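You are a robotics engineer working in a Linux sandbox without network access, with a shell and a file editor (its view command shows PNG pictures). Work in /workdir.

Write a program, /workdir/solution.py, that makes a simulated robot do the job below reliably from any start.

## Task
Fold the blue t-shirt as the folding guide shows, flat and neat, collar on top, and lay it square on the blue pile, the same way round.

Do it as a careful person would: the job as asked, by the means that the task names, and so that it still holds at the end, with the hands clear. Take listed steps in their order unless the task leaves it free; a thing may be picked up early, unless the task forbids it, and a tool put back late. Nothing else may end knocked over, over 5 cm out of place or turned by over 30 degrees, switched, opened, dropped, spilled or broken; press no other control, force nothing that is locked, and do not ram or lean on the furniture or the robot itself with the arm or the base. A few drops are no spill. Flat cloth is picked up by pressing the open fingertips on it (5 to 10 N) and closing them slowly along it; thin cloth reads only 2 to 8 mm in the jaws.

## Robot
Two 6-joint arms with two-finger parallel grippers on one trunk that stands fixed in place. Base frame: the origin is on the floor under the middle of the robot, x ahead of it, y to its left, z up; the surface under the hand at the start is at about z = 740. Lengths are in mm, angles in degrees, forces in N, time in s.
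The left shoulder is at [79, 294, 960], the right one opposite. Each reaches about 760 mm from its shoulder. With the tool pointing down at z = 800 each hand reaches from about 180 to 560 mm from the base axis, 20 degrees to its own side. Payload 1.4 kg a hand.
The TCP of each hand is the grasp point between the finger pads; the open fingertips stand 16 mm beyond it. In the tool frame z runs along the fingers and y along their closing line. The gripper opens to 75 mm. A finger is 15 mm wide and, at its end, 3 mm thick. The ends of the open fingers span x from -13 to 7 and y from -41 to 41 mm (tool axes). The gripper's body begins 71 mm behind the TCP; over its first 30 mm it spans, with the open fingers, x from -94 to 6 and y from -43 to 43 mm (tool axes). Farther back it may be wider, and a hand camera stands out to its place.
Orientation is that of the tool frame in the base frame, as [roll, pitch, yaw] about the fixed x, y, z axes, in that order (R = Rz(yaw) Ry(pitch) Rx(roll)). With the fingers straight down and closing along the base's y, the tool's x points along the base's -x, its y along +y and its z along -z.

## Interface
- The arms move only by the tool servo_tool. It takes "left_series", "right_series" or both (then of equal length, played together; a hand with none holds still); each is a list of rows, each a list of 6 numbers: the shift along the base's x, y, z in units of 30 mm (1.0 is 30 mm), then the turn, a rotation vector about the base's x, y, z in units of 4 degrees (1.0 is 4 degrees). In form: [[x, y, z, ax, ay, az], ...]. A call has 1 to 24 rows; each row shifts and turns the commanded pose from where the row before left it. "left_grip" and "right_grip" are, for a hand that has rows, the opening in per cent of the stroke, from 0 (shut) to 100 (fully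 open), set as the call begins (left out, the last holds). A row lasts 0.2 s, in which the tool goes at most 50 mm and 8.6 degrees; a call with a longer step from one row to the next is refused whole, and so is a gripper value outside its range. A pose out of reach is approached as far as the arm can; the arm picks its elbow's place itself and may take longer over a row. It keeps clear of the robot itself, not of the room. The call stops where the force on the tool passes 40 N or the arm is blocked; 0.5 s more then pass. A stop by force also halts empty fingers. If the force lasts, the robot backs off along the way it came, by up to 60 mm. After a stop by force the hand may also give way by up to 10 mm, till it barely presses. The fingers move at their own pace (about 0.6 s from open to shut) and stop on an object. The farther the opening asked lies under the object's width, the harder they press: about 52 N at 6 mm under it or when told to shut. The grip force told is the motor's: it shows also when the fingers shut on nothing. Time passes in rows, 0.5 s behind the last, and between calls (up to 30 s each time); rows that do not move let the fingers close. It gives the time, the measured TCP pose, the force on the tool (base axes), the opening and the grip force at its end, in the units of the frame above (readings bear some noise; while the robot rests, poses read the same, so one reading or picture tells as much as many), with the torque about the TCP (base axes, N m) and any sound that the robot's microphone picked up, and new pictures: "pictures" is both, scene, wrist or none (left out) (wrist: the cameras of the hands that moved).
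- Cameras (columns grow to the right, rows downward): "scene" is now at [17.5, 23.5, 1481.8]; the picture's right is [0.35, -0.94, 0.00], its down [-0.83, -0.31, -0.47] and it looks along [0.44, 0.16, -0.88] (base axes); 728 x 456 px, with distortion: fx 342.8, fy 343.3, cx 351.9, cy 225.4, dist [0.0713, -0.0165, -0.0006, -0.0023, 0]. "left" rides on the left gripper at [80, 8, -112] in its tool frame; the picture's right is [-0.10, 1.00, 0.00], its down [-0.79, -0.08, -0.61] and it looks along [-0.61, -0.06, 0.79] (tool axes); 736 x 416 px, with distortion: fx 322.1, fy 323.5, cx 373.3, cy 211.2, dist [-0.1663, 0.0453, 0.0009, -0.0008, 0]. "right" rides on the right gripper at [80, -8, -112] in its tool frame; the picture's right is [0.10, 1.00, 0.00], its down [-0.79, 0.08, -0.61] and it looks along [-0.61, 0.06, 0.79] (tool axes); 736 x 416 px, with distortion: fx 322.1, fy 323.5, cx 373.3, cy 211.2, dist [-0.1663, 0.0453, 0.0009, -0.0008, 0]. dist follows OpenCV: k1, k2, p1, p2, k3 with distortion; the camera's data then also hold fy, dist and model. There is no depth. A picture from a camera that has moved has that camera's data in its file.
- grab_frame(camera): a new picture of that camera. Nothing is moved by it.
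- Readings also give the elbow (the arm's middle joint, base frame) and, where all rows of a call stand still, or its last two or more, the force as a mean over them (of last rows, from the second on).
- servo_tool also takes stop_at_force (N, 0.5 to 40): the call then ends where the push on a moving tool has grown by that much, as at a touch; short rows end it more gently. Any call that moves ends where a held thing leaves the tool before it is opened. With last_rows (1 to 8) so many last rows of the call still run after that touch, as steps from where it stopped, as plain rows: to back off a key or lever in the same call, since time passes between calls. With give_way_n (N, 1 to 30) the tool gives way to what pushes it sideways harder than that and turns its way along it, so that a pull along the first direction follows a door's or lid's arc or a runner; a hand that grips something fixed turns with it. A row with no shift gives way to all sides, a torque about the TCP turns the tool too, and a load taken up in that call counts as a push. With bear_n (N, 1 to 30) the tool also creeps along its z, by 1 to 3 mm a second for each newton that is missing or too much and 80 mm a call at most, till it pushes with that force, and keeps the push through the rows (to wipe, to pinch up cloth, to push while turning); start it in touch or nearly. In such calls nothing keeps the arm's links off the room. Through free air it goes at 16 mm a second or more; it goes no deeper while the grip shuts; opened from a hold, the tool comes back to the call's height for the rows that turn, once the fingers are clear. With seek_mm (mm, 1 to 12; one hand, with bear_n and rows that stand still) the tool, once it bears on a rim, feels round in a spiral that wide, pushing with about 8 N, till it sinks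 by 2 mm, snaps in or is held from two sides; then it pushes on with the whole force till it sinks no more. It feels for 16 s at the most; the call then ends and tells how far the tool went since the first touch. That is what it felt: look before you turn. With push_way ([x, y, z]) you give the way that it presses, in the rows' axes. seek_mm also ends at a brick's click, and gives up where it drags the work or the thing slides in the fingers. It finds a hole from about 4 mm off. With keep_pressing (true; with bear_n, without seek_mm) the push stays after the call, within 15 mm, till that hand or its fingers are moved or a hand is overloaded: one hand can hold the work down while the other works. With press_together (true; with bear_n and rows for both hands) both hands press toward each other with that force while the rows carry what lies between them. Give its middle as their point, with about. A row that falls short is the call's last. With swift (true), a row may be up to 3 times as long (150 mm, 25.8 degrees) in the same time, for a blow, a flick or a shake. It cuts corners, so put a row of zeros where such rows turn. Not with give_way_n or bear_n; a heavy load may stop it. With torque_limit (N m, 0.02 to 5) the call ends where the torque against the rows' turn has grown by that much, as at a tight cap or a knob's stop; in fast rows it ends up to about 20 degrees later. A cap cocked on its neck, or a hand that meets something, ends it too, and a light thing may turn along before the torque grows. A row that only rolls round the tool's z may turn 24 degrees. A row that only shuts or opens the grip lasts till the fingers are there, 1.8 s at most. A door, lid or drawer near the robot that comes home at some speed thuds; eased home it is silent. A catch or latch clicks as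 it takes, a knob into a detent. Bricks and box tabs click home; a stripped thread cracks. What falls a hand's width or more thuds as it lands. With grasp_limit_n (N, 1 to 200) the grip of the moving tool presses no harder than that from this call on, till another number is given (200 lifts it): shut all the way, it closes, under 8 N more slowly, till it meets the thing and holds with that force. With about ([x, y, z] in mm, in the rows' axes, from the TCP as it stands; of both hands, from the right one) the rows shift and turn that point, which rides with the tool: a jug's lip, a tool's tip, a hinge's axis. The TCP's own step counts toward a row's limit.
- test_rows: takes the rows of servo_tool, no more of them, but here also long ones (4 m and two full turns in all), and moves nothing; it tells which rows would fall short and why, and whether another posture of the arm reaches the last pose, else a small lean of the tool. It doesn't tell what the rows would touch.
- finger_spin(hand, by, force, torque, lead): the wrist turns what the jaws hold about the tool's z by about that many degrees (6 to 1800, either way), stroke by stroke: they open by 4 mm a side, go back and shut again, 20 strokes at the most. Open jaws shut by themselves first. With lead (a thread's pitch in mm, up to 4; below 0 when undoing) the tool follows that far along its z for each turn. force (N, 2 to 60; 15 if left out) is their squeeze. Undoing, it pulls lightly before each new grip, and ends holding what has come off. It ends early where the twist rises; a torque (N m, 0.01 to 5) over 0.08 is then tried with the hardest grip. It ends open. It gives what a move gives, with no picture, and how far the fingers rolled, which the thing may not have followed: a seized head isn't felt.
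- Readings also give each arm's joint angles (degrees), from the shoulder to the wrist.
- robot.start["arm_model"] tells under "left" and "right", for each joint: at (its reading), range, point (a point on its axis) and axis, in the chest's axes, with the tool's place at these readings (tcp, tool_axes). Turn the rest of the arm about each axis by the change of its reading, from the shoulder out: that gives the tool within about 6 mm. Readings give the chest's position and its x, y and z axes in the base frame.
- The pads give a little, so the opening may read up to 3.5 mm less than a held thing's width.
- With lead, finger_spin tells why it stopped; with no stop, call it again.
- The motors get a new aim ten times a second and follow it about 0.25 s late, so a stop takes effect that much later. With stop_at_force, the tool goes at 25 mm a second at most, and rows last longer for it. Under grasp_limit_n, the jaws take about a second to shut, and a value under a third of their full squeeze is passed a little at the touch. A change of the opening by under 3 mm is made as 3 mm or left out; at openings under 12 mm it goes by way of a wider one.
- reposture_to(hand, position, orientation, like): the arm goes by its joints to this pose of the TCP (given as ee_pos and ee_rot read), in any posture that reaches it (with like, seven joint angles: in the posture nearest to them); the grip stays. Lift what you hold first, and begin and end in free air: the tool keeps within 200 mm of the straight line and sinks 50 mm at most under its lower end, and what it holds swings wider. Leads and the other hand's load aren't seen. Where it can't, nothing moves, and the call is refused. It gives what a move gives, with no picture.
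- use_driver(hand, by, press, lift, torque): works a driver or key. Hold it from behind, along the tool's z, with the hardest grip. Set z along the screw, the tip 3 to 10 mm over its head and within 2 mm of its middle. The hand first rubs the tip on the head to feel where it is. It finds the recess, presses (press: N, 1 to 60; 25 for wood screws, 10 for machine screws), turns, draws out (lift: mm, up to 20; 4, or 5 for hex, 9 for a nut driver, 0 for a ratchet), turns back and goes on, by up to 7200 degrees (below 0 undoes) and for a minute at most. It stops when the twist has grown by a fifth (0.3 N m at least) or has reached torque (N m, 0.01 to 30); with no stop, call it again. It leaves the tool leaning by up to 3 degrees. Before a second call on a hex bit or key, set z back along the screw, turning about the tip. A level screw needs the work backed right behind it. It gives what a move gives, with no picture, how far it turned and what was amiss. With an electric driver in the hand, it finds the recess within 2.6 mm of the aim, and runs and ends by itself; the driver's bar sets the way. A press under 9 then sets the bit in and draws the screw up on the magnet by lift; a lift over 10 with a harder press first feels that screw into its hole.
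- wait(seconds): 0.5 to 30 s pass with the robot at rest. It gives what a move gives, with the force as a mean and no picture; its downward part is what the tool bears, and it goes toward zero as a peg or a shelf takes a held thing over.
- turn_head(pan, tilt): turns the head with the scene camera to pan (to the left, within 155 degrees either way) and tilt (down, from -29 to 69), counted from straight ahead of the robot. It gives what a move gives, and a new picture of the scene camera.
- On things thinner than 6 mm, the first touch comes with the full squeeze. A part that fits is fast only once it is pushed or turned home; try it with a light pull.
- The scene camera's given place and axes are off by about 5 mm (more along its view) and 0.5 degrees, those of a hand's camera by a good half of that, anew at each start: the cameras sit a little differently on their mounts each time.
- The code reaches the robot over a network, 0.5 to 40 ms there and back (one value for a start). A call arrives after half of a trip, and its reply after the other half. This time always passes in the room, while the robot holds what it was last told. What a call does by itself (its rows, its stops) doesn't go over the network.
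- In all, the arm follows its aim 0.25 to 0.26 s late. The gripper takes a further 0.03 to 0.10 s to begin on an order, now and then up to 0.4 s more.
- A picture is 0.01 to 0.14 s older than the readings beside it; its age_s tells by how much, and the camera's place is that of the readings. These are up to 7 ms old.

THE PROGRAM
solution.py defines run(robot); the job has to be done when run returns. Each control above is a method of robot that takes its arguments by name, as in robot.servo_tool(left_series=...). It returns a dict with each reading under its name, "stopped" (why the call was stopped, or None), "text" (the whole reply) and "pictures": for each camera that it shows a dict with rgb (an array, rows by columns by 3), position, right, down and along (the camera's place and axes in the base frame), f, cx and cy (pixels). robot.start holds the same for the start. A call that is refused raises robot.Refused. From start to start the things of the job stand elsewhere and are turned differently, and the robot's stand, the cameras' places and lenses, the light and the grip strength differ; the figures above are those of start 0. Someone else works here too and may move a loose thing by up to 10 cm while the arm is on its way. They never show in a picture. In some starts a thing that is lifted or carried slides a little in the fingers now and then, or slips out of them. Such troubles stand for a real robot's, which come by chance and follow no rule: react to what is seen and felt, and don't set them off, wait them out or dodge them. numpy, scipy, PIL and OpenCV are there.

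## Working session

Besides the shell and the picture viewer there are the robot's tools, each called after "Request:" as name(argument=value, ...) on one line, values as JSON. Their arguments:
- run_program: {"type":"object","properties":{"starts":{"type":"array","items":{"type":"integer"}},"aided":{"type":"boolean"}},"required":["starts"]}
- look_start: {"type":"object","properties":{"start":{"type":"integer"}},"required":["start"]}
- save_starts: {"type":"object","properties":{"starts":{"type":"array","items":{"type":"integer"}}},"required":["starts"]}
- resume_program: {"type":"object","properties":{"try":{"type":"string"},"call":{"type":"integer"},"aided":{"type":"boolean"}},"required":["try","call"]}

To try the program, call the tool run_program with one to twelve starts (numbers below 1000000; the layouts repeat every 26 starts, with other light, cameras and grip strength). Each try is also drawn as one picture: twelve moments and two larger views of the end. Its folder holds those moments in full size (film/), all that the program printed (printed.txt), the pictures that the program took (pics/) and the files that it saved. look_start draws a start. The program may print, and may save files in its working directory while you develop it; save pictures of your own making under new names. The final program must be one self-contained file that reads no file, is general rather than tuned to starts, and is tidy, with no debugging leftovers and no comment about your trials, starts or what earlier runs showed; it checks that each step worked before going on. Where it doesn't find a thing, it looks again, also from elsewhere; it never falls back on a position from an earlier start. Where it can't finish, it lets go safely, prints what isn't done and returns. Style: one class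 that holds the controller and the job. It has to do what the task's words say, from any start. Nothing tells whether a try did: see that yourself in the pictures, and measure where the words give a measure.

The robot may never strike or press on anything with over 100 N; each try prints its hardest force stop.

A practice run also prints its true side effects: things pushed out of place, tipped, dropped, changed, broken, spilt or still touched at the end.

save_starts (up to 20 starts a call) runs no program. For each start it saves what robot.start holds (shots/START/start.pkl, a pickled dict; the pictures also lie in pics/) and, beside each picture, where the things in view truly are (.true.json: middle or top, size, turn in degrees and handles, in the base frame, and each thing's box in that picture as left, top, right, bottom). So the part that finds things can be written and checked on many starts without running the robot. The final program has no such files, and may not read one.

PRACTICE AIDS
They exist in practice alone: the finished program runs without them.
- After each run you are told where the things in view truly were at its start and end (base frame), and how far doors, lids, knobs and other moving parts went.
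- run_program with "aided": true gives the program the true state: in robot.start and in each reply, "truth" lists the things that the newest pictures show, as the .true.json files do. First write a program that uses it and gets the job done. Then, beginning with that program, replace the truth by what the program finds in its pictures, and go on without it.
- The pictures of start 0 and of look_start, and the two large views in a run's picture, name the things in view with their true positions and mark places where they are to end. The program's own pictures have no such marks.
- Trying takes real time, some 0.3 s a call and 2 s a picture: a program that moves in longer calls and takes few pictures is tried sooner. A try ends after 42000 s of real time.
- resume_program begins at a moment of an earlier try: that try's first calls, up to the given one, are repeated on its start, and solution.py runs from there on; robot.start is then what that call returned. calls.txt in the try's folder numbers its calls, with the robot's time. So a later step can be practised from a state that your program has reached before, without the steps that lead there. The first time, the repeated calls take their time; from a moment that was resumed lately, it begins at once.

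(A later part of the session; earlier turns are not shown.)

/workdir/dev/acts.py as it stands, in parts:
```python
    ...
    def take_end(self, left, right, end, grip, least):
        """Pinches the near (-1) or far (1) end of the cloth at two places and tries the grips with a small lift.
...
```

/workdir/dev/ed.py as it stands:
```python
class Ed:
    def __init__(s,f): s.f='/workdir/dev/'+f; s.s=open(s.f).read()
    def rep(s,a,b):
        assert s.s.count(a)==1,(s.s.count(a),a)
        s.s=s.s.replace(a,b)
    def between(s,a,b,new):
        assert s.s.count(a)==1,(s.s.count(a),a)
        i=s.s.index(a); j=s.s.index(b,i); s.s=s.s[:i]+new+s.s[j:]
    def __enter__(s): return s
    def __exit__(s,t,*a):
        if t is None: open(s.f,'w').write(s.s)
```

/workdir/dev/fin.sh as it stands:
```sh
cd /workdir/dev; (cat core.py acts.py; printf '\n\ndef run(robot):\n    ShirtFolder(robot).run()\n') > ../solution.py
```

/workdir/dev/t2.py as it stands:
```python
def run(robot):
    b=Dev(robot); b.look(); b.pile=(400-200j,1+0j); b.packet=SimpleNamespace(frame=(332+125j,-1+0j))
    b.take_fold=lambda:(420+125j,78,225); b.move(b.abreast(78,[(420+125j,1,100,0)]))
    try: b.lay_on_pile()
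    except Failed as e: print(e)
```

```bash
cd /workdir/dev; sed -n 1,300p acts.py
```

```text
    def see_shirt(self):
        """Finds the shirt and the pile, with the head turned another way if need be."""
        for pan, tilt in ((15, 55), (-30, 55), (0, 45), (-8, 62)):
            self.look()
            if self.pile and self.find_shirt() > 0.4:
                return
            self.state = self.robot.turn_head(pan=pan, tilt=tilt)
        raise Failed('the shirt or the pile is not to be seen')

    def rim(self, side, first=-30, last=440):
        """The edge of one half of the shirt, in the shirt's frame and mirrored to the left."""
        points = into(self.shirt, self.scene.edge)
        points = points.real + 1j * side * points.imag
        return points[(points.real > first) & (points.real < last) & (points.imag > 40) & (points.imag < 290)]

    def on_shirt(self, side, point):
        return out_of(self.shirt, complex(point.real, side * point.imag))

    def see_packet(self, heading):
        """Finds the folded shirt on the table: its frame near a heading, its size, and its cloth in that frame."""
        self.look(4)
        mask = cv2.morphologyEx(self.scene.bare, cv2.MORPH_OPEN, disc(3))
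        count, labels, stats, _ = cv2.connectedComponentsWithStats(mask)
        if count < 2:
            raise Failed('the folded shirt is not to be seen')
        cloth = self.scene.grid[labels == 1 + stats[1:, cv2.CC_STAT_AREA].argmax()]
        (x, y), _, angle = cv2.minAreaRect(np.float32(xy(cloth)))
        frame = complex(x, y), max(turn(angle + np.arange(4) * 90), key=lambda h: (h / heading).real)
        low, high = [complex(*np.percentile(xy(into(frame, cloth)), share, 0)) for share in (3, 97)]
        frame = out_of(frame, (low + high) / 2), frame[1]
        self.packet = SimpleNamespace(frame=frame, size=(high - low) / 0.94, cloth=into(frame, cloth))

    def see_strip(self, frame, height):
        """The cloth that lies along the axis of a frame, in that frame."""
        self.look(height)
        cloth = into(frame, self.scene.grid[cv2.morphologyEx(self.scene.bare, cv2.MORPH_OPEN, disc(2)) > 0])
        cloth = cloth[(abs(cloth.imag) < 160) & (cloth.real < 425)]
        if len(cloth) < 1000:
            raise Failed('the shirt is not to be seen')
        return cloth

    # ---- handling cloth ----

    def press(self, paths, force, **options):
        """Leads the hands through their poses while they bear down on what is under them."""
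        done = self.move(paths, bear_n=force, push_way=[0, 0, -1], **options)
        for hand in paths:
            self.aim[hand] = self.shifted(hand, rise=self.measured(hand)[0][2] - self.aim[hand][0][2] - 4 * done)
        return done

    def touch(self, hands):
        """Lowers the hands, step by step, till they rest on what is under them."""
        for _ in range(16):
            loads = {hand: self.state[hand + '_ft_force'][2] for hand in hands}
            hands = [hand for hand, load in loads.items() if not 5 < load < 15]
            if not hands:
                return True
            self.move({hand: [self.shifted(hand, rise=np.clip((loads[hand] - 10) / 3, -3, 1.5))] for hand in hands})
        return False

    def pinch(self, grips, bite, opening, tilt, thickness=3):
        """Pinches cloth by an edge: one finger pins it, bite away from the edge, and the other one comes in to it,
        kept low by the tilt. grips gives each hand's (edge, outward normal, heading, pitch). Gives the places that
        are pinned, or None if the cloth is not there as the head saw it."""
        def over(hand, height):
            edge, normal, heading, pitch = grips[hand]
            return pose(edge - normal * (bite - half.real), level + height, heading, pitch * heading - tilt * normal)

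        half = opening / 2 * turn(tilt)
        level = max(half.imag + 1, thickness - half.imag)
        paths = {hand: self.swing(hand, self.easy(hand, *parts(*over(hand, 110)))) + [over(hand, 24)] for hand in grips}
        if not self.move(paths, opening=opening, pictures='wrist'):
            return None
        pictures = self.state['pictures']
        lags = {hand: self.lag(hand) * [0.5, 0.5, 1] for hand in grips}
        for touched in (False, True):               # the felt height of the table sharpens what the pictures tell
            found = {hand: self.locate(hand, pictures[hand], grip[0]) for hand, grip in grips.items()}
            if min(match for _, match in found.values()) < 0.75:
                return None
            for hand, (shift, _) in found.items():
                self.correct(hand, np.r_[xy(shift), 0])
            if touched and max(abs(shift) for shift, _ in found.values()) < 6:
                break
            paths = {hand: [self.shifted(hand, rise=16), over(hand, 16)] * touched for hand in grips}
            for hand in grips:
                position, rotation = over(hand, 4 if touched else 12)
                paths[hand].append((position - lags[hand], rotation))
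            if not (self.move(paths, speed=100) and self.touch(grips)):
                return None
            for hand in grips:
                self.correct(hand, [0, 0, parts(*self.measured(hand))[1] - level])
        places = {hand: parts(*self.measured(hand))[0] - grip[1] * half.real for hand, grip in grips.items()}
        paths = {hand: [self.shifted(hand, heading * 3 * (pitch < 0) - normal * half.real, -0.6 * half.imag)]
                 for hand, (_, normal, heading, pitch) in grips.items()}
        if not (self.press(paths, 11, speed=40, opening=0, rest=1, grasp_limit_n=45) and self.holds(grips, -1)):
            self.stay(grips, 2, opening=0, grasp_limit_n=200)
        return places

    def pitch_for(self, hand, place, heading, lean, pitches):
        """The first of these pitches at which a hand reaches a place on the table, if any."""
        beyond = place + 15 * unit(place - SHOULDER[hand])
        for pitch in pitches:
            descent = [pose(beyond, height, heading, lean + pitch * heading) for height in (30, 0)]
            if self.solve(hand, descent) is not None:
                return pitch
        return None

    def let_go(self, hands):
        self.stay(hands, 1, opening=max(22, *[min(75, self.state[hand + '_gripper_width']) for hand in hands]))
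        self.move({hand: [self.easy(hand, *parts(*self.shifted(hand, rise=45)))] for hand in hands}, speed=100)
        self.park(hands)

    def slide(self, places, shift, opening):
        """Presses open fingertips on the shirt and draws it along the table."""
        paths = {}
        for hand, place in places.items():
            far = max(place, place + shift, key=lambda point: abs(point - SHOULDER[hand]))
            stance = parts(*self.easy(hand, far, 0, unit(far - SHOULDER[hand])))[2:]
            paths[hand] = self.swing(hand, self.easy(hand, place, 70, *stance)) + [pose(place, 11, *stance)]
        if self.move(paths, opening=opening) and self.touch(places):
            self.press({hand: [self.shifted(hand, shift)] for hand in places}, 6, speed=60)
        self.park(list(places))
        self.shirt = self.shirt[0] + 0.7 * shift, self.shirt[1]
        self.see_shirt()

    def hem_x(self):
        return min(self.on_shirt(side, 80j).real + self.offset[hand][0] for hand, side in SIDE.items())

    def catch(self):
        """A place on the foot of what stands on the tips of the collar, if anything does."""
        other = cv2.morphologyEx(1 - (self.scene.table | self.scene.cloth), cv2.MORPH_OPEN, disc(8))
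        other = into(self.shirt, self.scene.grid[other > 0])
        other = other[(abs(other.real - 460) < 60) & (abs(other.imag) < 200)]
        if abs(other.real + 1j * abs(other.imag) - COLLAR[1]).min(initial=np.inf) > 8.5:
            return None
        return out_of(self.shirt, other[(other.real + abs(other.imag - other.imag.mean())).argmin()])

    def free_collar(self):
        """Holds the shirt down and eases the guide off its collar, which would drag it along."""
        foot = self.catch()
        for depth in (24, 36):
            if self.catch() is None:
                return
            pusher, holder = sorted(HANDS, key=lambda hand: abs(foot - SHOULDER[hand]))
            hem = self.on_shirt(SIDE[holder], 55 + 45j)
            hover, hold = [self.easy(holder, hem, height, self.shirt[1]) for height in (70, 11)]
            height, *stance = self.low(pusher, foot + depth, 20, unit(foot - SHOULDER[pusher]), 0j)
            push = [pose(foot + 0.3 * (height - 20) + step, height, *stance) for step in (-20, depth, -20)]
            above = self.easy(pusher, foot - 20, height + 40, *stance)
            if (self.move({holder: self.swing(holder, hover) + [hold]}, opening=75) and self.touch([holder])
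                    and self.move({pusher: self.swing(pusher, above)}, opening=60)):
                self.move({pusher: push}, speed=60)
            self.park([pusher])
            self.park([holder])
            self.see_shirt()

    def make_room(self, places, opening, slack):
        """Draws the shirt away, by places near its shoulders, if its hem lies too near the robot's base."""
        for allowed in (slack, 7):
            short = HEM_X - self.hem_x()
            if short <= allowed:
                return
            points = [out_of(self.shirt, place) for place in places]
            hands = HANDS if len(points) == 2 else [HANDS[int(points[0].imag < 0)]]
            self.slide(dict(zip(hands, points)), short + 5, opening)

    def draw_near(self):
        """Draws the spread shirt nearer, by places near its hem, if it lies far."""
        spare = self.hem_x() - max(HEM_X + 25, self.table_edge() + 25)
        if spare > 25:
            self.slide({hand: self.on_shirt(side, 50 + 115j) for hand, side in SIDE.items()}, -spare, 50)

    # ---- sides and sleeves in ----

    def low(self, hand, tip, height, heading, lean):
        """A pose just over the cloth, leaning as its reach asks for and high enough for the hand's camera."""
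        heading, lean = parts(*self.easy(hand, tip, 50, heading, lean))[2:]
        return max(height, 40 - pose(tip, 0, heading, lean)[1][2] @ CAMERA), heading, lean

    def turn_in(self, hand, edge, normal, goal, goal_normal, grip, height, back=0):
        """Takes the cloth by an edge and carries that edge over to a goal, like a page. Tells whether it got there."""
        place = edge - normal * (grip[0] - grip[1] / 2)
        heading, last = [1j * n * np.sign((1j * n).real) for n in (normal, goal_normal)]
        pitches = np.interp(place.real, [200, 290], [-18, 0]), 0, 10, 20, 30, 36, 42
        pitch = self.pitch_for(hand, place, heading, -grip[2] * normal, pitches)
        places = None if pitch is None else self.pinch({hand: (edge, normal, heading, pitch)}, *grip)
        if places is None or not self.holds([hand]):
            return False
        start = places[hand]
        end = out_of((goal, goal_normal), np.conj(into((edge, normal), start)))
        drop, _, lean = self.low(hand, end + 15 * goal_normal, height, last, min(pitch, 0) * last - back * goal_normal)
        way, path = (end - start) / self.shirt[1], []
        for share in np.arange(1, 11) / 10:
            gone = complex(way.real * min(1, 3 * share), way.imag * (0.35 * (1 - np.cos(np.pi * share)) + 0.3 * share))
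            arch = 0.4 * abs(way) * np.sin(np.pi * share) + drop * share
            path.append(self.easy(hand, start + self.shirt[1] * gone, arch, heading * (last / heading) ** share,
                                  pitch * heading * (1 - share) + lean * share))
        return self.move({hand: path}, speed=200) and self.holds([hand], 0.5)

    def draw(self, hand, shift):
        tip, *stance = parts(*self.shifted(hand, shift))
        self.move({hand: [pose(tip, *self.low(hand, tip, *stance))]}, speed=120)

    def lay_off(self, hand, shift):
        """Lets an edge go and brushes it down."""
        self.stay([hand], 1, opening=22)
        self.draw(hand, shift)

    def fold_corner(self, side):
        hand = HANDS[side < 0]
        for bite, opening, tilt in ((26, 36, 3), (28, 42, 7), (35, 30, 0), (32, 48, 4), (44, 40, 2), (0, 0, 0)):
            corner = max(self.rim(side, -30, 90), key=lambda point: point.imag - 0.4 * point.real, default=0j)
            if corner.imag < 118 and self.halves[side] is None:
                return
            if not opening:
                raise Failed('the hem\'s corner cannot be folded in')
            outward = 1j * side * self.shirt[1]
            tab = max(16, NEAREST - self.on_shirt(side, 165j).real, NEAREST - self.on_shirt(side, 30j).real)
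            edge = self.on_shirt(side, corner + 6 - 4j if corner.real > 20 and corner.imag < 158 else tab + 165j)
            gap = abs(along(out_of(self.pile, ring(FOLDED, FOLDED))) - edge).min()
            grip = max(bite, opening + 34 - gap), opening, tilt
            goal = self.on_shirt(side, tab + 1j * (2 * HEM_CREASE - 165))
            if self.turn_in(hand, edge, outward, goal, -outward, grip, 24, 10):
                self.lay_off(hand, -15 * outward)
            self.let_go([hand])
            self.halves[side] = None
            self.see_shirt()

    def find_cuff(self, side):
        """A point on the cuff near its outer end, and the cuff's direction, in the terms of rim."""
        rim, cuff = self.rim(side, 170, 400), unit(BODY[2] - BODY[3])
        tip = max(rim, key=lambda point: point.imag + 0.15 * point.real, default=0j)
        gap = abs(rim - tip)
        hem = rim[(gap > 18) & (gap < 80) & (rim.real < tip.real - 0.5 * gap)]
        if len(hem) < 10:
            return BODY[3] + 31 * cuff, cuff
        run = cuff * np.sqrt(unit(np.sum(((hem - hem.mean()) / cuff) ** 2)))
        return hem.mean() + run * (((tip - hem.mean()) / run).real + 35), run

    def fold_sleeve(self, side):
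        hand, cuff = HANDS[side < 0], unit(BODY[2] - BODY[3])
        for grip in ((16, 28, 0), (18, 30, 0), (24, 38, 6), (35, 30, 0)):
            edge, run = self.find_cuff(side)
            goal = np.conj(BODY[3] + 35 * cuff) + 2j * (SLEEVE_CREASE + 14)
            origin, inward = self.shirt[0], -1j * side * self.shirt[1]
            skew = turn(np.interp(abs(self.on_shirt(side, edge) - SHOULDER[hand]), [520, 620], [0, -45]))
            normal, last = [self.on_shirt(side, n) - origin for n in (-1j * run * skew, np.conj(-1j * cuff * skew))]
            edge, goal = self.on_shirt(side, edge), self.on_shirt(side, goal)
            if self.turn_in(hand, edge, normal, goal, last, grip, 34 - 7 * side):
                self.look()
                rim = self.rim(side, 190, 410)
                widths = (rim.imag + 0.08 * (400 - rim.real))[rim.imag < 140]
                slack = 2 * (np.percentile(widths, 70) - SLEEVE_CREASE) if len(widths) > 10 else 30
                self.draw(hand, np.clip(slack, 14, 50) * inward)
                self.lay_off(hand, 15 * inward)
            self.let_go([hand])
            self.see_shirt()
            if np.sum(self.rim(side, 170, 400).imag > 170) < 15:
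                return
        raise Failed('a sleeve cannot be folded in')

    def fold_side(self, side):
        self.fold_corner(side)
        self.fold_sleeve(side)
        self.fold_corner(side)                      # in case it fell back
        rim = self.rim(side, 20, 400)
        slope, width = np.polyfit(rim.real, rim.imag, 1) if len(rim) > 50 else (0, SLEEVE_CREASE)
        self.halves[side] = [1j * width, 420 + 1j * (width + 420 * slope)]

    # ---- hem up to the collar ----

    def take_end(self, left, right, end, grip, least):
        """Pinches the near (-1) or far (1) end of the cloth at two places and tries the grips with a small lift.
        Gives their middle and half their distance, or None."""
        across, grips = unit(left - right), {}
        normal = -1j * end * across
        for (hand, side), edge in zip(SIDE.items(), (left, right)):
            pitch = self.pitch_for(hand, edge - normal * (grip[0] - grip[1] / 2), -side * across, -grip[2] * normal,
                                   (25 if abs(left - right) > 134 else 30, 30, 34, 38, 42))
            if pitch is None:
                return None
            grips[hand] = edge, normal, -side * across, pitch
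        places = self.pinch(grips, *grip)
        if places and self.holds(HANDS, least):
            middle, half = (places['left'] + places['right']) / 2, abs(places['left'] - places['right']) / 2
            up, down = [self.abreast(half, [(middle, -1j * across, height, 0)]) for height in (34, 12)]
            if self.move(up, speed=150) and self.holds(HANDS, 0.8 * least):
                return middle, half
            self.move(down, speed=150)
        return self.let_go(HANDS)

    def abreast(self, half, way):
        """Poses of the hands side by side. Each step of the way is (middle, heading, height, forward lean) and may
        add by how much the left hand leads (forward + i up) and the right one lags."""
        def place(hand, side, middle, heading, height, lean, lead=0j):
            return self.easy(hand, middle + side * (lead.real + 1j * half) * heading, height + side * lead.imag,
                             -1j * side * heading, (lean - 30j * side) * heading)

        return {hand: [place(hand, side, *step) for step in way] for hand, side in SIDE.items()}
```

```bash
cd /workdir/dev; sed -n 300,600p acts.py
```

```text
    def carry(self, half, way):
        if not self.move(self.abreast(half, way), speed=150):
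            raise Failed('the hands were stopped while carrying the shirt')

    def carry_taut(self, half, way):
        """Carries, then draws the hands apart till the cloth holds them back. Gives half their new span."""
        def span(place):
            return np.linalg.norm(place('left')[0] - place('right')[0])

        self.carry(half, way)
        for _ in range(4):
            if span(self.aim.get) - span(self.measured) > 6:
                break
            half += 3
            self.carry(half, way[-1:])
        return half

    def take_hem(self):
        """Takes the narrowed shirt by both ends of its hem. Gives the grips' middle and half their span."""
        for grip in ((28, 36, 2, 7), (30, 40, -2, 7), (32, 44, 7, 7), (38, 32, 0, 7)):
            self.make_room([385], 30, 7)
            places = [self.on_shirt(side, 1j * max(self.halves[side][0].imag - 24, 54)) for side in (1, -1)]
            held = self.take_end(*places, -1, grip, 0.9)
            if held:
                return held[0], held[1] + 3
            self.see_shirt()
        raise Failed('the hem cannot be taken')

    def fold_hem(self):
        def arc(aside=0, lead=0):
            first, last, shares = complex(-fold, lift), complex(end - fold, drop), np.arange(1, 9) / 8
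            return [(top + (fold + spoke.real + 1j * aside * share) * heading, heading, spoke.imag, 20 - 40 * share,
                     lead * unit(spoke)) for spoke, share in zip(first * (last / first) ** shares, shares)]

        lift, drop = 200, 34
        (middle, half), heading = self.take_hem(), self.shirt[1]
        top = middle + (240 - middle.real) * heading
        self.carry(half, [(middle, heading, 70, 10), (top, heading, lift, 20)])
        cloth = self.see_strip((top, heading), 3)
        origin = np.percentile(cloth.real, 99.9) - 442
        shoulders = np.percentile(cloth.imag[cloth.real > origin + 370], [1, 99])
        if np.ptp(shoulders) > 150:
            heading = heading * unit(origin + 390 + 1j * shoulders.mean())
        fold, end = origin + 215, origin + HEM_END
        way = arc()
        self.carry(half, way)
        cloth = self.see_strip(way[-1][:2], 20)
        sides = cloth.imag[abs(cloth.real + 15) < 25]
        left = np.clip((sides.max(initial=0) + sides.min(initial=0)) / 2, -15, 15)
        skew = np.clip(sum(side * cloth.real[side * cloth.imag > 45].min(initial=0) for side in (1, -1)), -25, 25)
        if abs(left) > 9 or abs(skew) > 10:         # one grip is deeper or farther in than the other: lay it anew
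            self.carry(half, way[-2:2:-1])
            way = arc(-1.5 * left, -0.7 * skew)
            self.carry(half, way[3:])
        self.stay(HANDS, 1, opening=24)
        self.carry(half, [(way[-1][0] + 20 * heading, *way[-1][1:])])
        self.park()
        self.see_packet(heading)
        if abs(self.packet.size - PACKET) > 55:
            raise Failed('the hem did not come to lie at the collar')

    # ---- turn over, on the pile ----

    def turn_round(self):
        """Turns the folded shirt on the table, under the left hand's spread fingertips, till its fold lies far."""
        goal = max(353, self.table_edge() + 111) + 115j, turn(172)
        for slack in (1, 1, 1.2, 1.5):
            pivot, heading = out_of(self.packet.frame, PIVOT), self.packet.frame[1]
            angle = (np.angle(goal[1] / heading, deg=True) + 120) % 360 - 120
            if abs(angle) < 14 * slack and abs(pivot - goal[0]) < 28 * slack:
                return
            shift, arm = goal[0] - pivot, pivot - SHOULDER['left']
            shift += unit(shift) * min(10, 0.3 * abs(shift))
            pitch, windup = [np.interp(abs(arm), [465, 500, 570], values) for values in ([0, 15, 32], [105, 55, 35])]
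            angle = min(1.04 * angle + np.copysign(13, angle), windup + 108 + np.angle((arm + shift) / arm, deg=True))
            first = unit(arm) * turn(-min(angle / 2, windup))

            def stage(height, share, back=0):
                way = first * turn(angle * share - back)
                return pose(pivot + shift * share, height, way, pitch * max(0, 1 - 2 * share) * way)

            above = self.swing('left', self.easy('left', pivot, 80, first, pitch * first))
            if self.move({'left': above + [stage(20, 0)]}, opening=75) and self.touch(['left']):
                level = parts(*self.aim['left'])[1]
                untwist = stage(level, 1, np.copysign(13, angle))       # the upper layers run ahead of the lower ones
                self.press({'left': [stage(level, share) for share in np.arange(1, 13) / 12] + [untwist]}, 6)
            self.park(['left'])
            self.see_packet(goal[1])
        raise Failed('the folded shirt cannot be turned round')

    def plan_push(self, goal, gap):
        """The right hand's poses for the one push on a side of the pile that brings it nearest to a goal, and where
        the pile gets to. Between the spread fingers it goes the way that it faces, so it is steered like a cart."""
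        def beside(frame, away, height):
            tip, outward = out_of(frame, contact + away * normal), normal * frame[1]
            if normal == -1:
                return pose(tip, height, -outward, -38 * outward)
            arm = tip - SHOULDER['right']
            lean = np.interp(abs(arm) + 0.4 * height, [450, 600], [0, 34]) * unit(arm) - 12 * outward
            sideways = (lean / outward).imag
            return pose(tip + 0.9j * sideways * outward, height + 0.65 * abs(sideways), outward, lean)

        sides = [1j, -1, -1j] + [1] * (self.pile_height == PILE_HEIGHT)     # never over the laid shirt
        normals, bends, swerves, lengths, shares = np.meshgrid(
            sides, np.r_[np.linspace(-0.2, 0.2, 9), -0.5, -0.35, 0.35, 0.5], np.linspace(-0.27, 0.27, 7),
            np.arange(15, 400, 8), np.linspace(0, 1, 7), indexing='ij')
        headings = self.pile[1] * turn(lengths * shares * (bends + swerves * (1 - shares)))
        origins = self.pile[0] - normals * lengths / 6 * (headings.cumsum(-1) - (headings + self.pile[1]) / 2)
        misses = np.hypot(abs(origins - goal[0]), 160 * abs(headings - goal[1]))
        misses = (misses + 25 * abs(bends) + 15 * abs(swerves))[..., -1]
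        pushes = [kind + (misses[kind].argmin(),) for kind in np.ndindex(misses.shape[:3])]
        for push in sorted(pushes, key=lambda push: misses[push]):
            normal, frames = normals[push][0], list(zip(origins[push], headings[push]))
            aside = 112 * bends[push][0] + 58 * swerves[push][0]
            contact = normal * complex(abs(110 * normal.real + 88 * normal.imag), aside)
            stages = [[beside(part[0], away, 6)] + [beside(frame, 0, 10) for frame in part] + [beside(part[-1], 28, 10)]
                      for part, away in ((frames[:3], gap), (frames[2:5], 28), (frames[4:], 28))]
            path = [beside(frames[0], gap, 120), *sum(stages, []), beside(frames[-1], 28, 130)]
            nearest = min((position + rotation @ part)[0] for position, rotation in path for part in (CAMERA, WRIST))
            if nearest > 232 and self.solve('right', path) is not None:
                return (path[0], stages, path[-1]), frames[-1]
        raise Failed('the pile is out of reach')

    def pile_near(self, goal, slack):
        return abs(self.pile[0] - goal[0]) < slack and abs(np.angle(self.pile[1] / goal[1], deg=True)) < slack / 2

    def push(self, above, stages, off):
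        """Pushes the pile's lowest shirt, feeling for the table before each stage. Tells whether it got to the end."""
        if not self.move({'right': self.swing('right', above)}, opening=75):
            return False
        for stage, most, trend in zip(stages, (16, 9, 9), (-0.3, 0.4, 0.4)):
            sag = np.clip(self.lag('right'), [0, 0, -6], [0, 0, 1.5])
            path = [(position - sag, rotation) for position, rotation in stage]
            if not (self.move({'right': path[:1]}, speed=110) and self.touch(['right'])):
                return False
            felt = parts(*self.measured('right'))[1] - 38 * abs(path[0][1][2, 1])
            if felt > most:                         # that is a shirt, not the table
                return False
            self.correct('right', [0, 0, felt])
            rises = np.linspace(0, [0, 0, trend * felt], len(path))     # the readings' error changes along the way
            if not self.move({'right': [(p + rise, r) for (p, r), rise in zip(path, rises)]}, speed=110):
                return False
        return self.move({'right': [off]}, speed=110)

    def shift_pile(self, goal, arrived):
        """Pushes the pile along the table toward a goal till it has arrived, within a slack that grows."""
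        stops = 0
        for slack in (22, 31, 35, 38, 41, 43, 45):
            if arrived(slack):
                return
            if stops == 2 or slack == 45:
                break
            self.correct('right', -self.offset['right'])
            poses, end = self.plan_push(goal, 54 + 20 * stops)
            if abs(end[0] - self.pile[0]) < 30 and abs(end[0] - goal[0]) > 40:      # no room to steer: back up
                poses, end = self.plan_push((goal[0] - 200j * np.sign(goal[0].imag + 330), goal[1]), 54 + 20 * stops)
            if self.push(*poses):
                self.pile = end
            else:
                stops += 1
            self.park(['right'])
            self.look()
        raise Failed('the pile cannot be pushed to its place')

    def take_fold(self):
        """Takes the folded shirt by both ends of its fold. Gives the grips' middle, half their span and its length."""
        for grip in ((32, 44, 13, 6), (34, 46, 9, 6), (36, 48, 12, 6), (36, 46, 4, 6)):
            self.see_packet(self.packet.frame[1])
            frame, cloth = self.packet.frame, self.packet.cloth
            end = np.percentile(cloth.real, 1) - 2
            band = cloth.imag[cloth.real < end + 28]
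            places = [complex(max(end, cloth.real[abs(cloth.imag - aside) < 4].min(initial=0) - 3), aside)
                      for aside in (band.min() + 23, band.max() - 23)]      # the fold may lie aslant
            held = self.take_end(*out_of(frame, np.array(places)), 1, grip, 3)
            if held:
                return held[0], held[1] + 6, cloth.real.max() - end
        raise Failed('the folded shirt cannot be taken')

    def laying(self, length, end, aside=0, lead=0):
        """The way on which the hanging shirt's collar is drawn onto the pile's far end and the rest is laid down."""
        lean = np.interp(self.pile[0].real, [295, 345], [5, 22])
        steps = ((145, length + 25, 0), (145, length - 55, 0), (85, length - 70, 0.2), (20, length - 118, 0.4),
                 (-42, 56, 0.8), (end, 24, 1))
        return [(out_of(self.pile, out + 1j * (7 + aside) * (1 - 0.7 * share)), self.pile[1], PILE_HEIGHT + height,
                 share * lean, lead * 1j ** (1 + share)) for out, height, share in steps]

    def pile_in_reach(self, slack):
        """Whether both hands reach over the pile, and it leaves them room at the folded shirt."""
        arm = out_of(self.pile, -105 - 80j) - SHOULDER['right']
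        return (np.angle(self.pile[1] / arm, deg=True) < np.interp(abs(arm), [220, 320], [10, 24])
                and abs(out_of(self.pile, 145 + 74j) - SHOULDER['left']) < 668 + 0.75 * slack
                and self.packet.frame[0].imag - out_of(self.pile, ring(FOLDED, FOLDED)).imag.max() > 211 - slack / 2)

    def collar_miss(self, bare):
        """By how much the collar's end of the shirt that is being laid lies beyond and to the left of its place, and
        by how many degrees it is turned. bare is the pile's edge as it was without the shirt."""
        view = self.view(self.robot.grab_frame(camera='scene')['pictures']['scene'], PILE_HEIGHT + 5)
        new, edge = cKDTree(xy(bare)).query(xy(view.edge))[0] > 4, into(self.pile, view.edge)
        collar = edge.real[(abs(edge.imag) < 60) & (abs(edge.real - 120) < 60)]
        sides = edge.imag[new & (abs(edge.imag) < 170) & (abs(edge.real - 120) < 55)]
        if len(collar) == 0:
            return 0, 0, 0
        left, right = sides.max(initial=80), sides.min(initial=-80)
        if self.sample(view, view.cloth | view.table, out_of(self.pile, 100 + 1j * np.arange(65, 110))).mean() < 0.5:
            left = right + 190                      # the left hand hides that shoulder
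        model = along(ring(COLLAR, COLLAR) - COLLAR[-1], 3)
        necks, angles = np.meshgrid(np.arange(80, 140, 2)[:, None] + 1j * np.arange(-44, 45, 2), np.arange(-14, 15))
        guesses = out_of((necks[..., None], turn(angles[..., None])), model[model.real > -0.5])
        gaps = cKDTree(xy(edge)).query(xy(guesses), distance_upper_bound=8)[0].clip(0, 8).mean(-1)
        return np.median(collar) - 105, (left + right) / 2, angles.flat[gaps.argmin()] * (gaps.min() < 4.5)

    def lay_on_pile(self):
        """Lifts the shirt by its fold, so that it turns over, lays it on the pile face up and draws it straight."""
        middle, half, length = self.take_fold()
        bare = self.view(self.scene.picture, PILE_HEIGHT + 5).edge
        heading, end, aside, lead = -self.packet.frame[1], -66, 0, 0
        self.carry(half, [(middle + out * heading, heading, height, 0)
                          for out, height in ((-20, 110), (-30, 180), (-30, PILE_HEIGHT + length + 25))])
        for allowed in (1, 1.2, np.inf):            # one grip may be deeper than the other, which skews the shirt
            way = self.laying(length, end, aside, lead)
            half = self.carry_taut(self.carry_taut(half, way[:1]), way[1:])
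            beyond, left, angle = self.collar_miss(bare)
            if max(abs(left) / 32, abs(angle) / np.clip(11 + 0.4 * beyond, 9.5, 13.5)) < allowed:
                break
            self.carry(half, way[-2::-1])
            aside, lead = aside - 0.7 * (left - angle), lead - 0.9 * angle - 0.1 * left
        for share in (0.8, 0.8, 1, 1, 1, 1):
            hands = into(self.pile, np.mean([parts(*self.measured(hand))[0] for hand in HANDS])).real
            pull = max(0, share * (0.75 * max(beyond, 2 * beyond - 6) + 0.25 * (hands - LAID_END)))
            shift = 0.3 * (3.5 * angle - left) * (abs(angle) > 2)
            if pull < 2 and max(abs(left), 1.25 * abs(angle)) < max(5, 3 - beyond):
                break
            pull = min(pull, end.real - LAID_END + 17)
            swerve = np.clip(0.4 * (left + shift), -pull - 3, pull + 3)
            end, lead = complex(end.real - pull, np.clip(end.imag + shift, -7, 7)), lead - swerve
            if not self.move(self.abreast(half, self.laying(length, end, aside, lead)[-1:]), speed=60):
                break
            beyond, left, angle = self.collar_miss(bare)
        self.stay(HANDS, 1, opening=32)
        back = -np.clip(self.pile[0].real - 305, 0, 10) * self.pile[1]
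        self.move({hand: [self.shifted(hand, back, 14)] for hand in HANDS}, speed=90)
        self.park()
        self.check_laid(bare)

    def check_laid(self, bare):
        beyond, left, angle = self.collar_miss(bare)
        under, self.pile_height = self.pile, PILE_HEIGHT + 22
        seen = self.look()
        self.pile, self.uppermost = under, (into(under, self.pile[0]), self.pile[1] / under[1])
        if not seen or abs(self.uppermost[0] - PRINT_LEAD) > 35 or max(abs(beyond), abs(left), 1.5 * abs(angle)) > 17:
            raise Failed('the shirt did not come to lie square on the pile')
        edge = into(self.pile, self.view(self.scene.picture, PILE_HEIGHT + 5).edge)
        if np.sum((abs(edge.real - 40) < 80) & (abs(edge.imag) > 125) & (abs(edge.imag) < 200)) > 15:
            raise Failed('a side of the shirt has come unfolded')

    def put_pile_back(self):
        if self.home:
            home, self.home = self.home, None
            goal = complex(max(home[0].real, PILE_X), home[0].imag), home[1]
            self.shift_pile(goal, lambda slack: self.pile_near(home, slack))

    def work(self):
        self.park()
        self.state = self.robot.turn_head(pan=-8, tilt=62)
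        self.see_shirt()
        self.free_collar()
        self.draw_near()
        self.make_room([375 + 115j, 375 - 115j], 50, 0)
        self.fold_side(1)
        self.fold_side(-1)
        self.fold_hem()
        self.turn_round()
        self.home = self.pile
        x, y = np.clip(self.pile[0].real - 50, 320, 430), min(-200, self.packet.frame[0].imag - 318)
        self.shift_pile((complex(x, y), turn(np.interp(x, [320, 400, 430], [-5, 0, 8]))), self.pile_in_reach)
        self.lay_on_pile()
        self.put_pile_back()

    def give_up(self):
        """Sets down what the hands hold, takes them away and puts the pile back."""
        for hand in HANDS:
            self.aim[hand] = self.measured(hand)
        held = [hand for hand in HANDS if self.state[hand + '_gripper_width'] < 20]
        if held:
            down = {hand: [self.shifted(hand, rise=min(0, 110 - parts(*self.aim[hand])[1]))] for hand in held}
            self.move(down, speed=100)
            self.stay(held, 1, opening=30)
        self.park()
        self.put_pile_back()

    def run(self):
        for step, undone in ((self.work, 'The job is not finished:'), (self.give_up, 'Tidying up is not finished:')):
            try:
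                return step()
            except (Failed, self.robot.Refused) as trouble:
                print(undone, trouble)
```

```bash
cd /workdir; ls runs/110_start903 runs/110_start903/pics | head -70; cd dev; python3 score.py ../runs/110_* 2>&1 | cut -c1-220 | tail -30
```

```text
runs/110_start903:
calls.txt
film
film.png
log.txt
pics
printed.txt
solution.py
state_003.pkl
state_012.pkl
state_026.pkl
state_043.pkl
state_057.pkl
state_076.pkl

runs/110_start903/pics:
000_left.json
000_left.png
000_right.json
000_right.png
000_scene.json
000_scene.png
002_scene.json
002_scene.png
003_scene.json
003_scene.png
014_scene.json
014_scene.png
015_left.json
015_left.png
031_scene.json
031_scene.png
032_left.json
032_left.png
043_scene.json
043_scene.png
051_scene.json
051_scene.png
052_right.json
052_right.png
068_scene.json
068_scene.png
069_right.json
069_right.png
082_scene.json
082_scene.png
090_scene.json
090_scene.png
100_scene.json
100_scene.png
101_left.json
101_left.png
101_right.json
101_right.png
117_scene.json
117_scene.png
110_start900 171 215x171 y  -3 rot   4 far  -7 near   2 L   3 R  -3 neck  12 worst 13 top 838
110_start903 not laid
110_start923 175 223x184 y  -1 rot  -4 far  -2 near   5 L   0 R  16 neck   4 worst 16 top 838
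110_start932 227 219x173 y   1 rot   1 far  -2 near  -4 L  -3 R  -5 neck  -4 worst 11 top 834
110_start938 190 231x182 y   0 rot   0 far   0 near   5 L  -1 R   2 neck  -5 worst  6 top 841
110_start941 207 233x186 y  -7 rot  -1 far   1 near   3 L  -3 R  14 neck  -1 worst 14 top 836
110_start942 178 225x176 y   6 rot  -1 far  -1 near  11 L   5 R  -4 neck   4 worst 11 top 839
110_start944 180 218x174 y  -2 rot   1 far  -1 near  -5 L  -5 R  -3 neck  -2 worst 10 top 843
110_start946 184 216x172 y   0 rot   0 far  -7 near   1 L  -4 R  -5 neck   0 worst 12 top 836
110_start949 172 219x179 y   1 rot  -2 far   1 near  -7 L   1 R  -2 neck   0 worst  7 top 844
110_start952 196 210x171 y  -6 rot   4 far -14 near   8 L   0 R   0 neck   5 worst 14 top 845
110_start953 210 218x191 y  -3 rot   0 far  -6 near   1 L   3 R   7 neck  -8 worst  8 top 843
```

```bash
cd /workdir; grep -h "take_end [lr]\|fold_hem.carry" runs/110_*/log.txt | awk '{print $1,$2,$3,$(NF-1),$NF}' | head -0; for d in runs/1[01]*_start*; do if [ -f $d/log.txt ]; then echo -n "$d: "; grep "take_end [lr]\|fold_hem.carry [lr]" $d/log.txt | head -6 | sed 's/.* w \([0-9.]*\).*/\1/' | tr '\n' ' '; echo; fi; done | tail -50
```

```text
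runs/100_start758: 3.6 3.0 3.6 3.0 3.3 3.0 
runs/100_start780: 2.8 3.0 2.5 3.0 2.5 3.0 
runs/100_start862: 4.2 3.0 4.2 3.0 3.9 3.0 
runs/100_start884: 2.4 3.2 2.4 3.2 2.4 3.2 
runs/100_start898: 2.0 2.7 2.0 2.7 2.0 2.7 
runs/100_start900: 3.1 3.1 3.1 3.1 2.8 3.1 
runs/100_start903: 3.4 2.8 3.4 2.8 3.4 2.8 
runs/100_start906: 4.0 2.5 4.0 2.5 4.0 2.5 
runs/100_start914: 3.2 3.2 3.0 3.2 2.8 3.0 
runs/100_start918: 3.2 2.8 3.2 2.8 3.2 2.8 
runs/100_start919: 2.9 3.8 2.9 3.8 2.6 3.5 
runs/100_start920: 4.1 3.3 4.1 3.3 3.9 3.3 
runs/102_start925: 
runs/103_start923: 
runs/104_start926: 
runs/106_start940: 7.2 4.6 
runs/107_start940: 6.1 4.2 
runs/109_start949: 
runs/110_start900: 3.1 3.1 3.1 3.1 2.8 3.1 
runs/110_start903: 2.8 1.1 2.8 0.0 2.8 0.0 
runs/110_start923: 2.0 3.1 2.0 3.1 2.0 3.1 
runs/110_start932: 3.0 2.7 3.0 2.7 2.9 2.7 
runs/110_start938: 2.4 2.9 2.4 2.9 2.4 2.9 
runs/110_start941: 2.5 3.0 2.3 3.0 2.3 3.0 
runs/110_start942: 2.6 3.4 2.6 3.2 2.6 3.2 
runs/110_start944: 3.2 3.0 3.2 3.0 3.2 3.0 
runs/110_start946: 3.4 2.7 3.4 2.7 3.4 2.3 
runs/110_start949: 2.2 2.6 2.2 2.6 2.2 2.6 
runs/110_start952: 3.5 3.5 3.5 3.5 3.5 3.5 
runs/110_start953: 3.2 2.4 3.2 2.4 3.2 2.4 
```

```bash
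cd /workdir; for d in runs/0[5-9]*_start* runs/1[01]*_start*; do if [ -f $d/log.txt ]; then s=$(grep "fold_hem.carry [lr]" $d/log.txt | head -4 | sed 's/.* w \([0-9.]*\).*/\1/' | tr '\n' ' '); n=$(grep -c "take_end l" $d/log.txt); [ -n "$s" ] && echo "$d $s $n"; fi; done | awk '{m=$2; if($3<m)m=$3; if (m<2.0) print; t++} END{print t}'
```

```text
runs/063_start739 3.8 1.9 3.5 1.9  0
runs/069_start778 3.0 1.5 3.0 1.5  0
runs/071_start798 1.6 3.2 1.6 3.2  0
runs/071_start799 0.0 12.1  0
runs/072_start819 1.8 2.6 1.8 2.5  2
runs/072_start830 1.3 2.6 1.3 2.6  2
runs/074_start791 1.4 2.4 1.4 2.4  2
runs/074_start858 1.9 2.5 1.9 2.5  2
runs/076_start796 2.2 1.6 24.2 23.5  2
runs/076_start871 1.5 3.4 1.5 3.4  2
runs/110_start903 2.8 0.0 2.8 0.0  1
154
```

```bash
cd /workdir; python3 -c "
from PIL import Image
d='runs/110_start903/'
a=[Image.open(d+'pics/'+n) for n in ('100_scene.png','117_scene.png','101_left.png','101_right.png')]
W=Image.new('RGB',(1472,880))
for i,x in enumerate(a): W.paste(x,((i%2)*736,(i//2)*456))
W.save('/tmp/l.png')
"; sed -n '/^8[0-8] /p' runs/110_start903/log.txt | cut -c1-150 | tail -22
```

```text
80 touch r t 107.5 [602.6 -92.5 759.7] off [3.3 4.  2.9] F [-1.1, 0.1, 4.0] cop - w 30.0  
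81 touch r t 108.2 [603.8 -92.6 758.7] off [4.5 3.9 3.9] F [0.9, 0.9, 7.5] cop 12 w 30.0  
82 slide.press r t 109.2 [618.6 -89.1 761.5] off [6.3 7.4 6.7] F [-6.6, -2.5, 9.6] cop 9 w 30.2  
83 park r t 113.9 [ 202.9 -599.4  942.1] off [ 2.9  0.6 -7.9] F [1.8, -2.2, 0.2] cop - w 30.0  
84 look {'centre': [463.0, -77.0, 748.0], 'corners': [[236.0, 2.0, 755.0], [231.0, -143.0, 742.0], [644.0, -172.0, 750.0], [665.0, -4.0, 746.0]], 'top
85 pinch l t 118.3 [252.2 -15.  785. ] off [ 2.9 -1.1  0.8] F [-0.4, -0.9, 1.9] cop - w 36.4  
85 pinch r t 118.3 [ 248.6 -136.9  778.8] off [ 2.9  4.8 -5.4] F [0.2, 0.2, 0.6] cop - w 36.1  
86 pinch l t 119.1 [250.4 -12.7 773.6] off [2.6 0.6 2.2] F [-0.1, -0.1, 1.2] cop - w 36.4  
86 pinch r t 119.1 [ 245.4 -140.7  771.8] off [ 1.2  3.4 -5.8] F [0.9, 1.0, -1.5] cop - w 36.1  
87 touch l t 119.8 [249.7 -12.7 770.7] off [1.9 0.6 2.2] F [-0.1, -0.5, 0.9] cop - w 36.4  
87 touch r t 119.8 [ 245.7 -141.6  770.2] off [ 1.5  2.5 -4.4] F [-0.1, 0.3, 2.4] cop - w 36.1  
88 touch l t 120.6 [249.2 -13.2 767.1] off [1.4 0.1 1.6] F [0.9, 0.5, 0.9] cop - w 36.4  
88 touch r t 120.6 [ 246.2 -142.   767. ] off [ 2.   2.1 -5.1] F [-0.8, 0.1, 1.0] cop - w 36.1  
```

View /tmp/l.png

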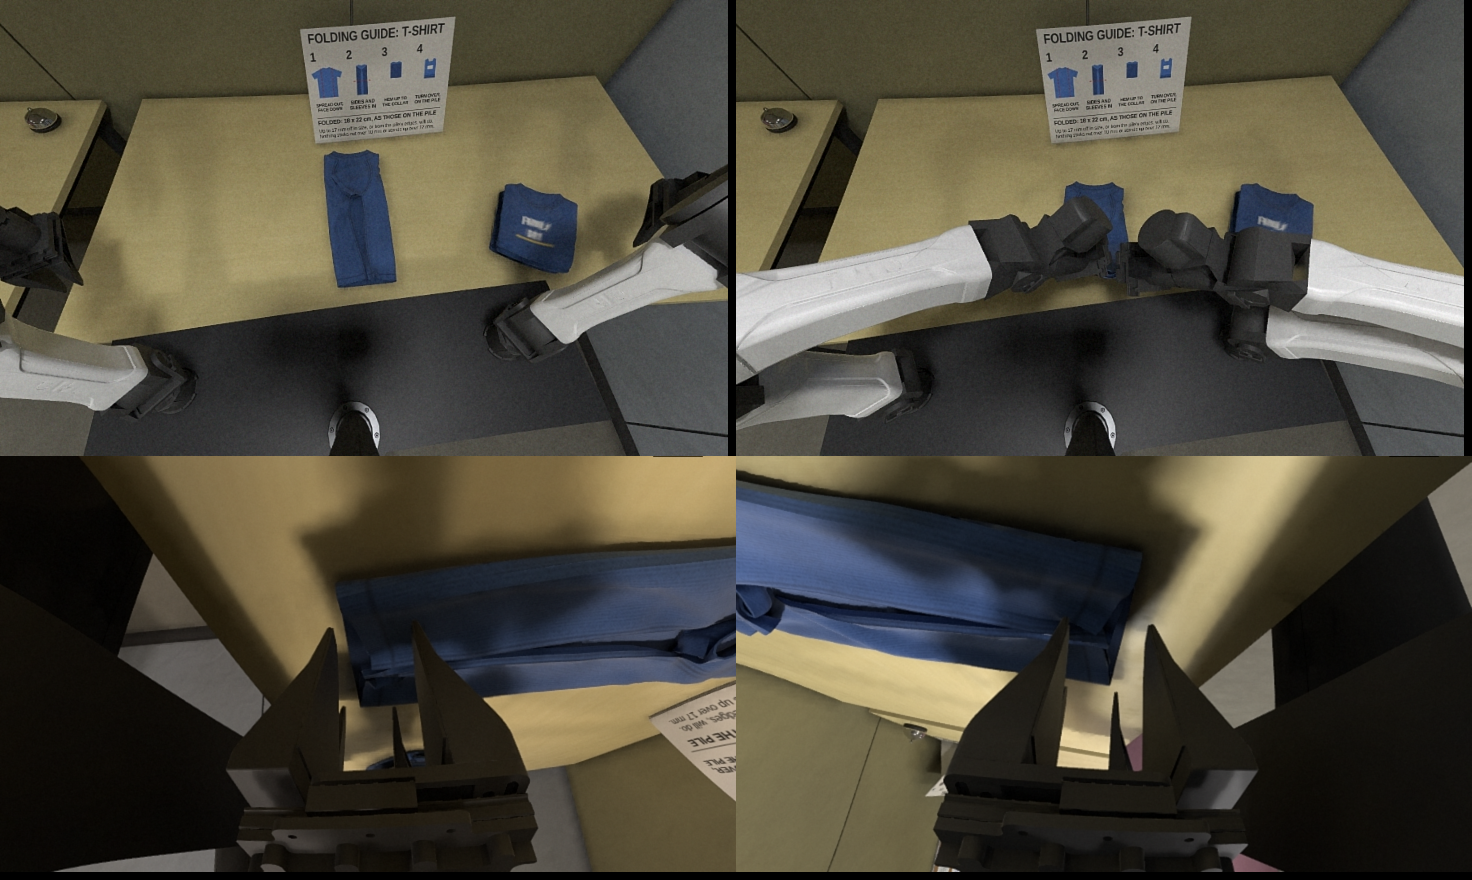

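```bash
cd /workdir/dev; cat > /tmp/e.py <<'E'
from ed import Ed
with Ed('acts.py') as e:
    e.rep("held = self.take_end(*places, -1, grip, 0.9)", "held = self.take_end(*places, -1, grip, 1.25)")
E
PYTHONPATH=. python3 /tmp/e.py; cp acts.py acts_v19.py; cp core.py core_v19.py; sh mk.sh t2.py && python3 fake.py 24 /workdir/runs/075_start758/pics/003_scene.png | tail -3; sh fin.sh; awk 'length>120' /workdir/solution.py; tail -22 /workdir/solution.py; wc /workdir/solution.py; grep -n "print(\|open(\|truth\|pickle" /workdir/solution.py
```

```text
the shirt did not come to lie square on the pile
time 26.69999999999999
    def give_up(self):
        """Sets down what the hands hold, takes them away and puts the pile back."""
        for hand in HANDS:
            self.aim[hand] = self.measured(hand)
        held = [hand for hand in HANDS if self.state[hand + '_gripper_width'] < 20]
        if held:
            down = {hand: [self.shifted(hand, rise=min(0, 110 - parts(*self.aim[hand])[1]))] for hand in held}
            self.move(down, speed=100)
            self.stay(held, 1, opening=30)
        self.park()
        self.put_pile_back()

    def run(self):
        for step, undone in ((self.work, 'The job is not finished:'), (self.give_up, 'Tidying up is not finished:')):
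            try:
                return step()
            except (Failed, self.robot.Refused) as trouble:
                print(undone, trouble)


def run(robot):
    ShirtFolder(robot).run()
  993  6948 56019 /workdir/solution.py
303:    def find_print(self, view):
343:        seen = self.find_print(self.view(picture, self.pile_height, grain=2))
989:                print(undone, trouble)
```

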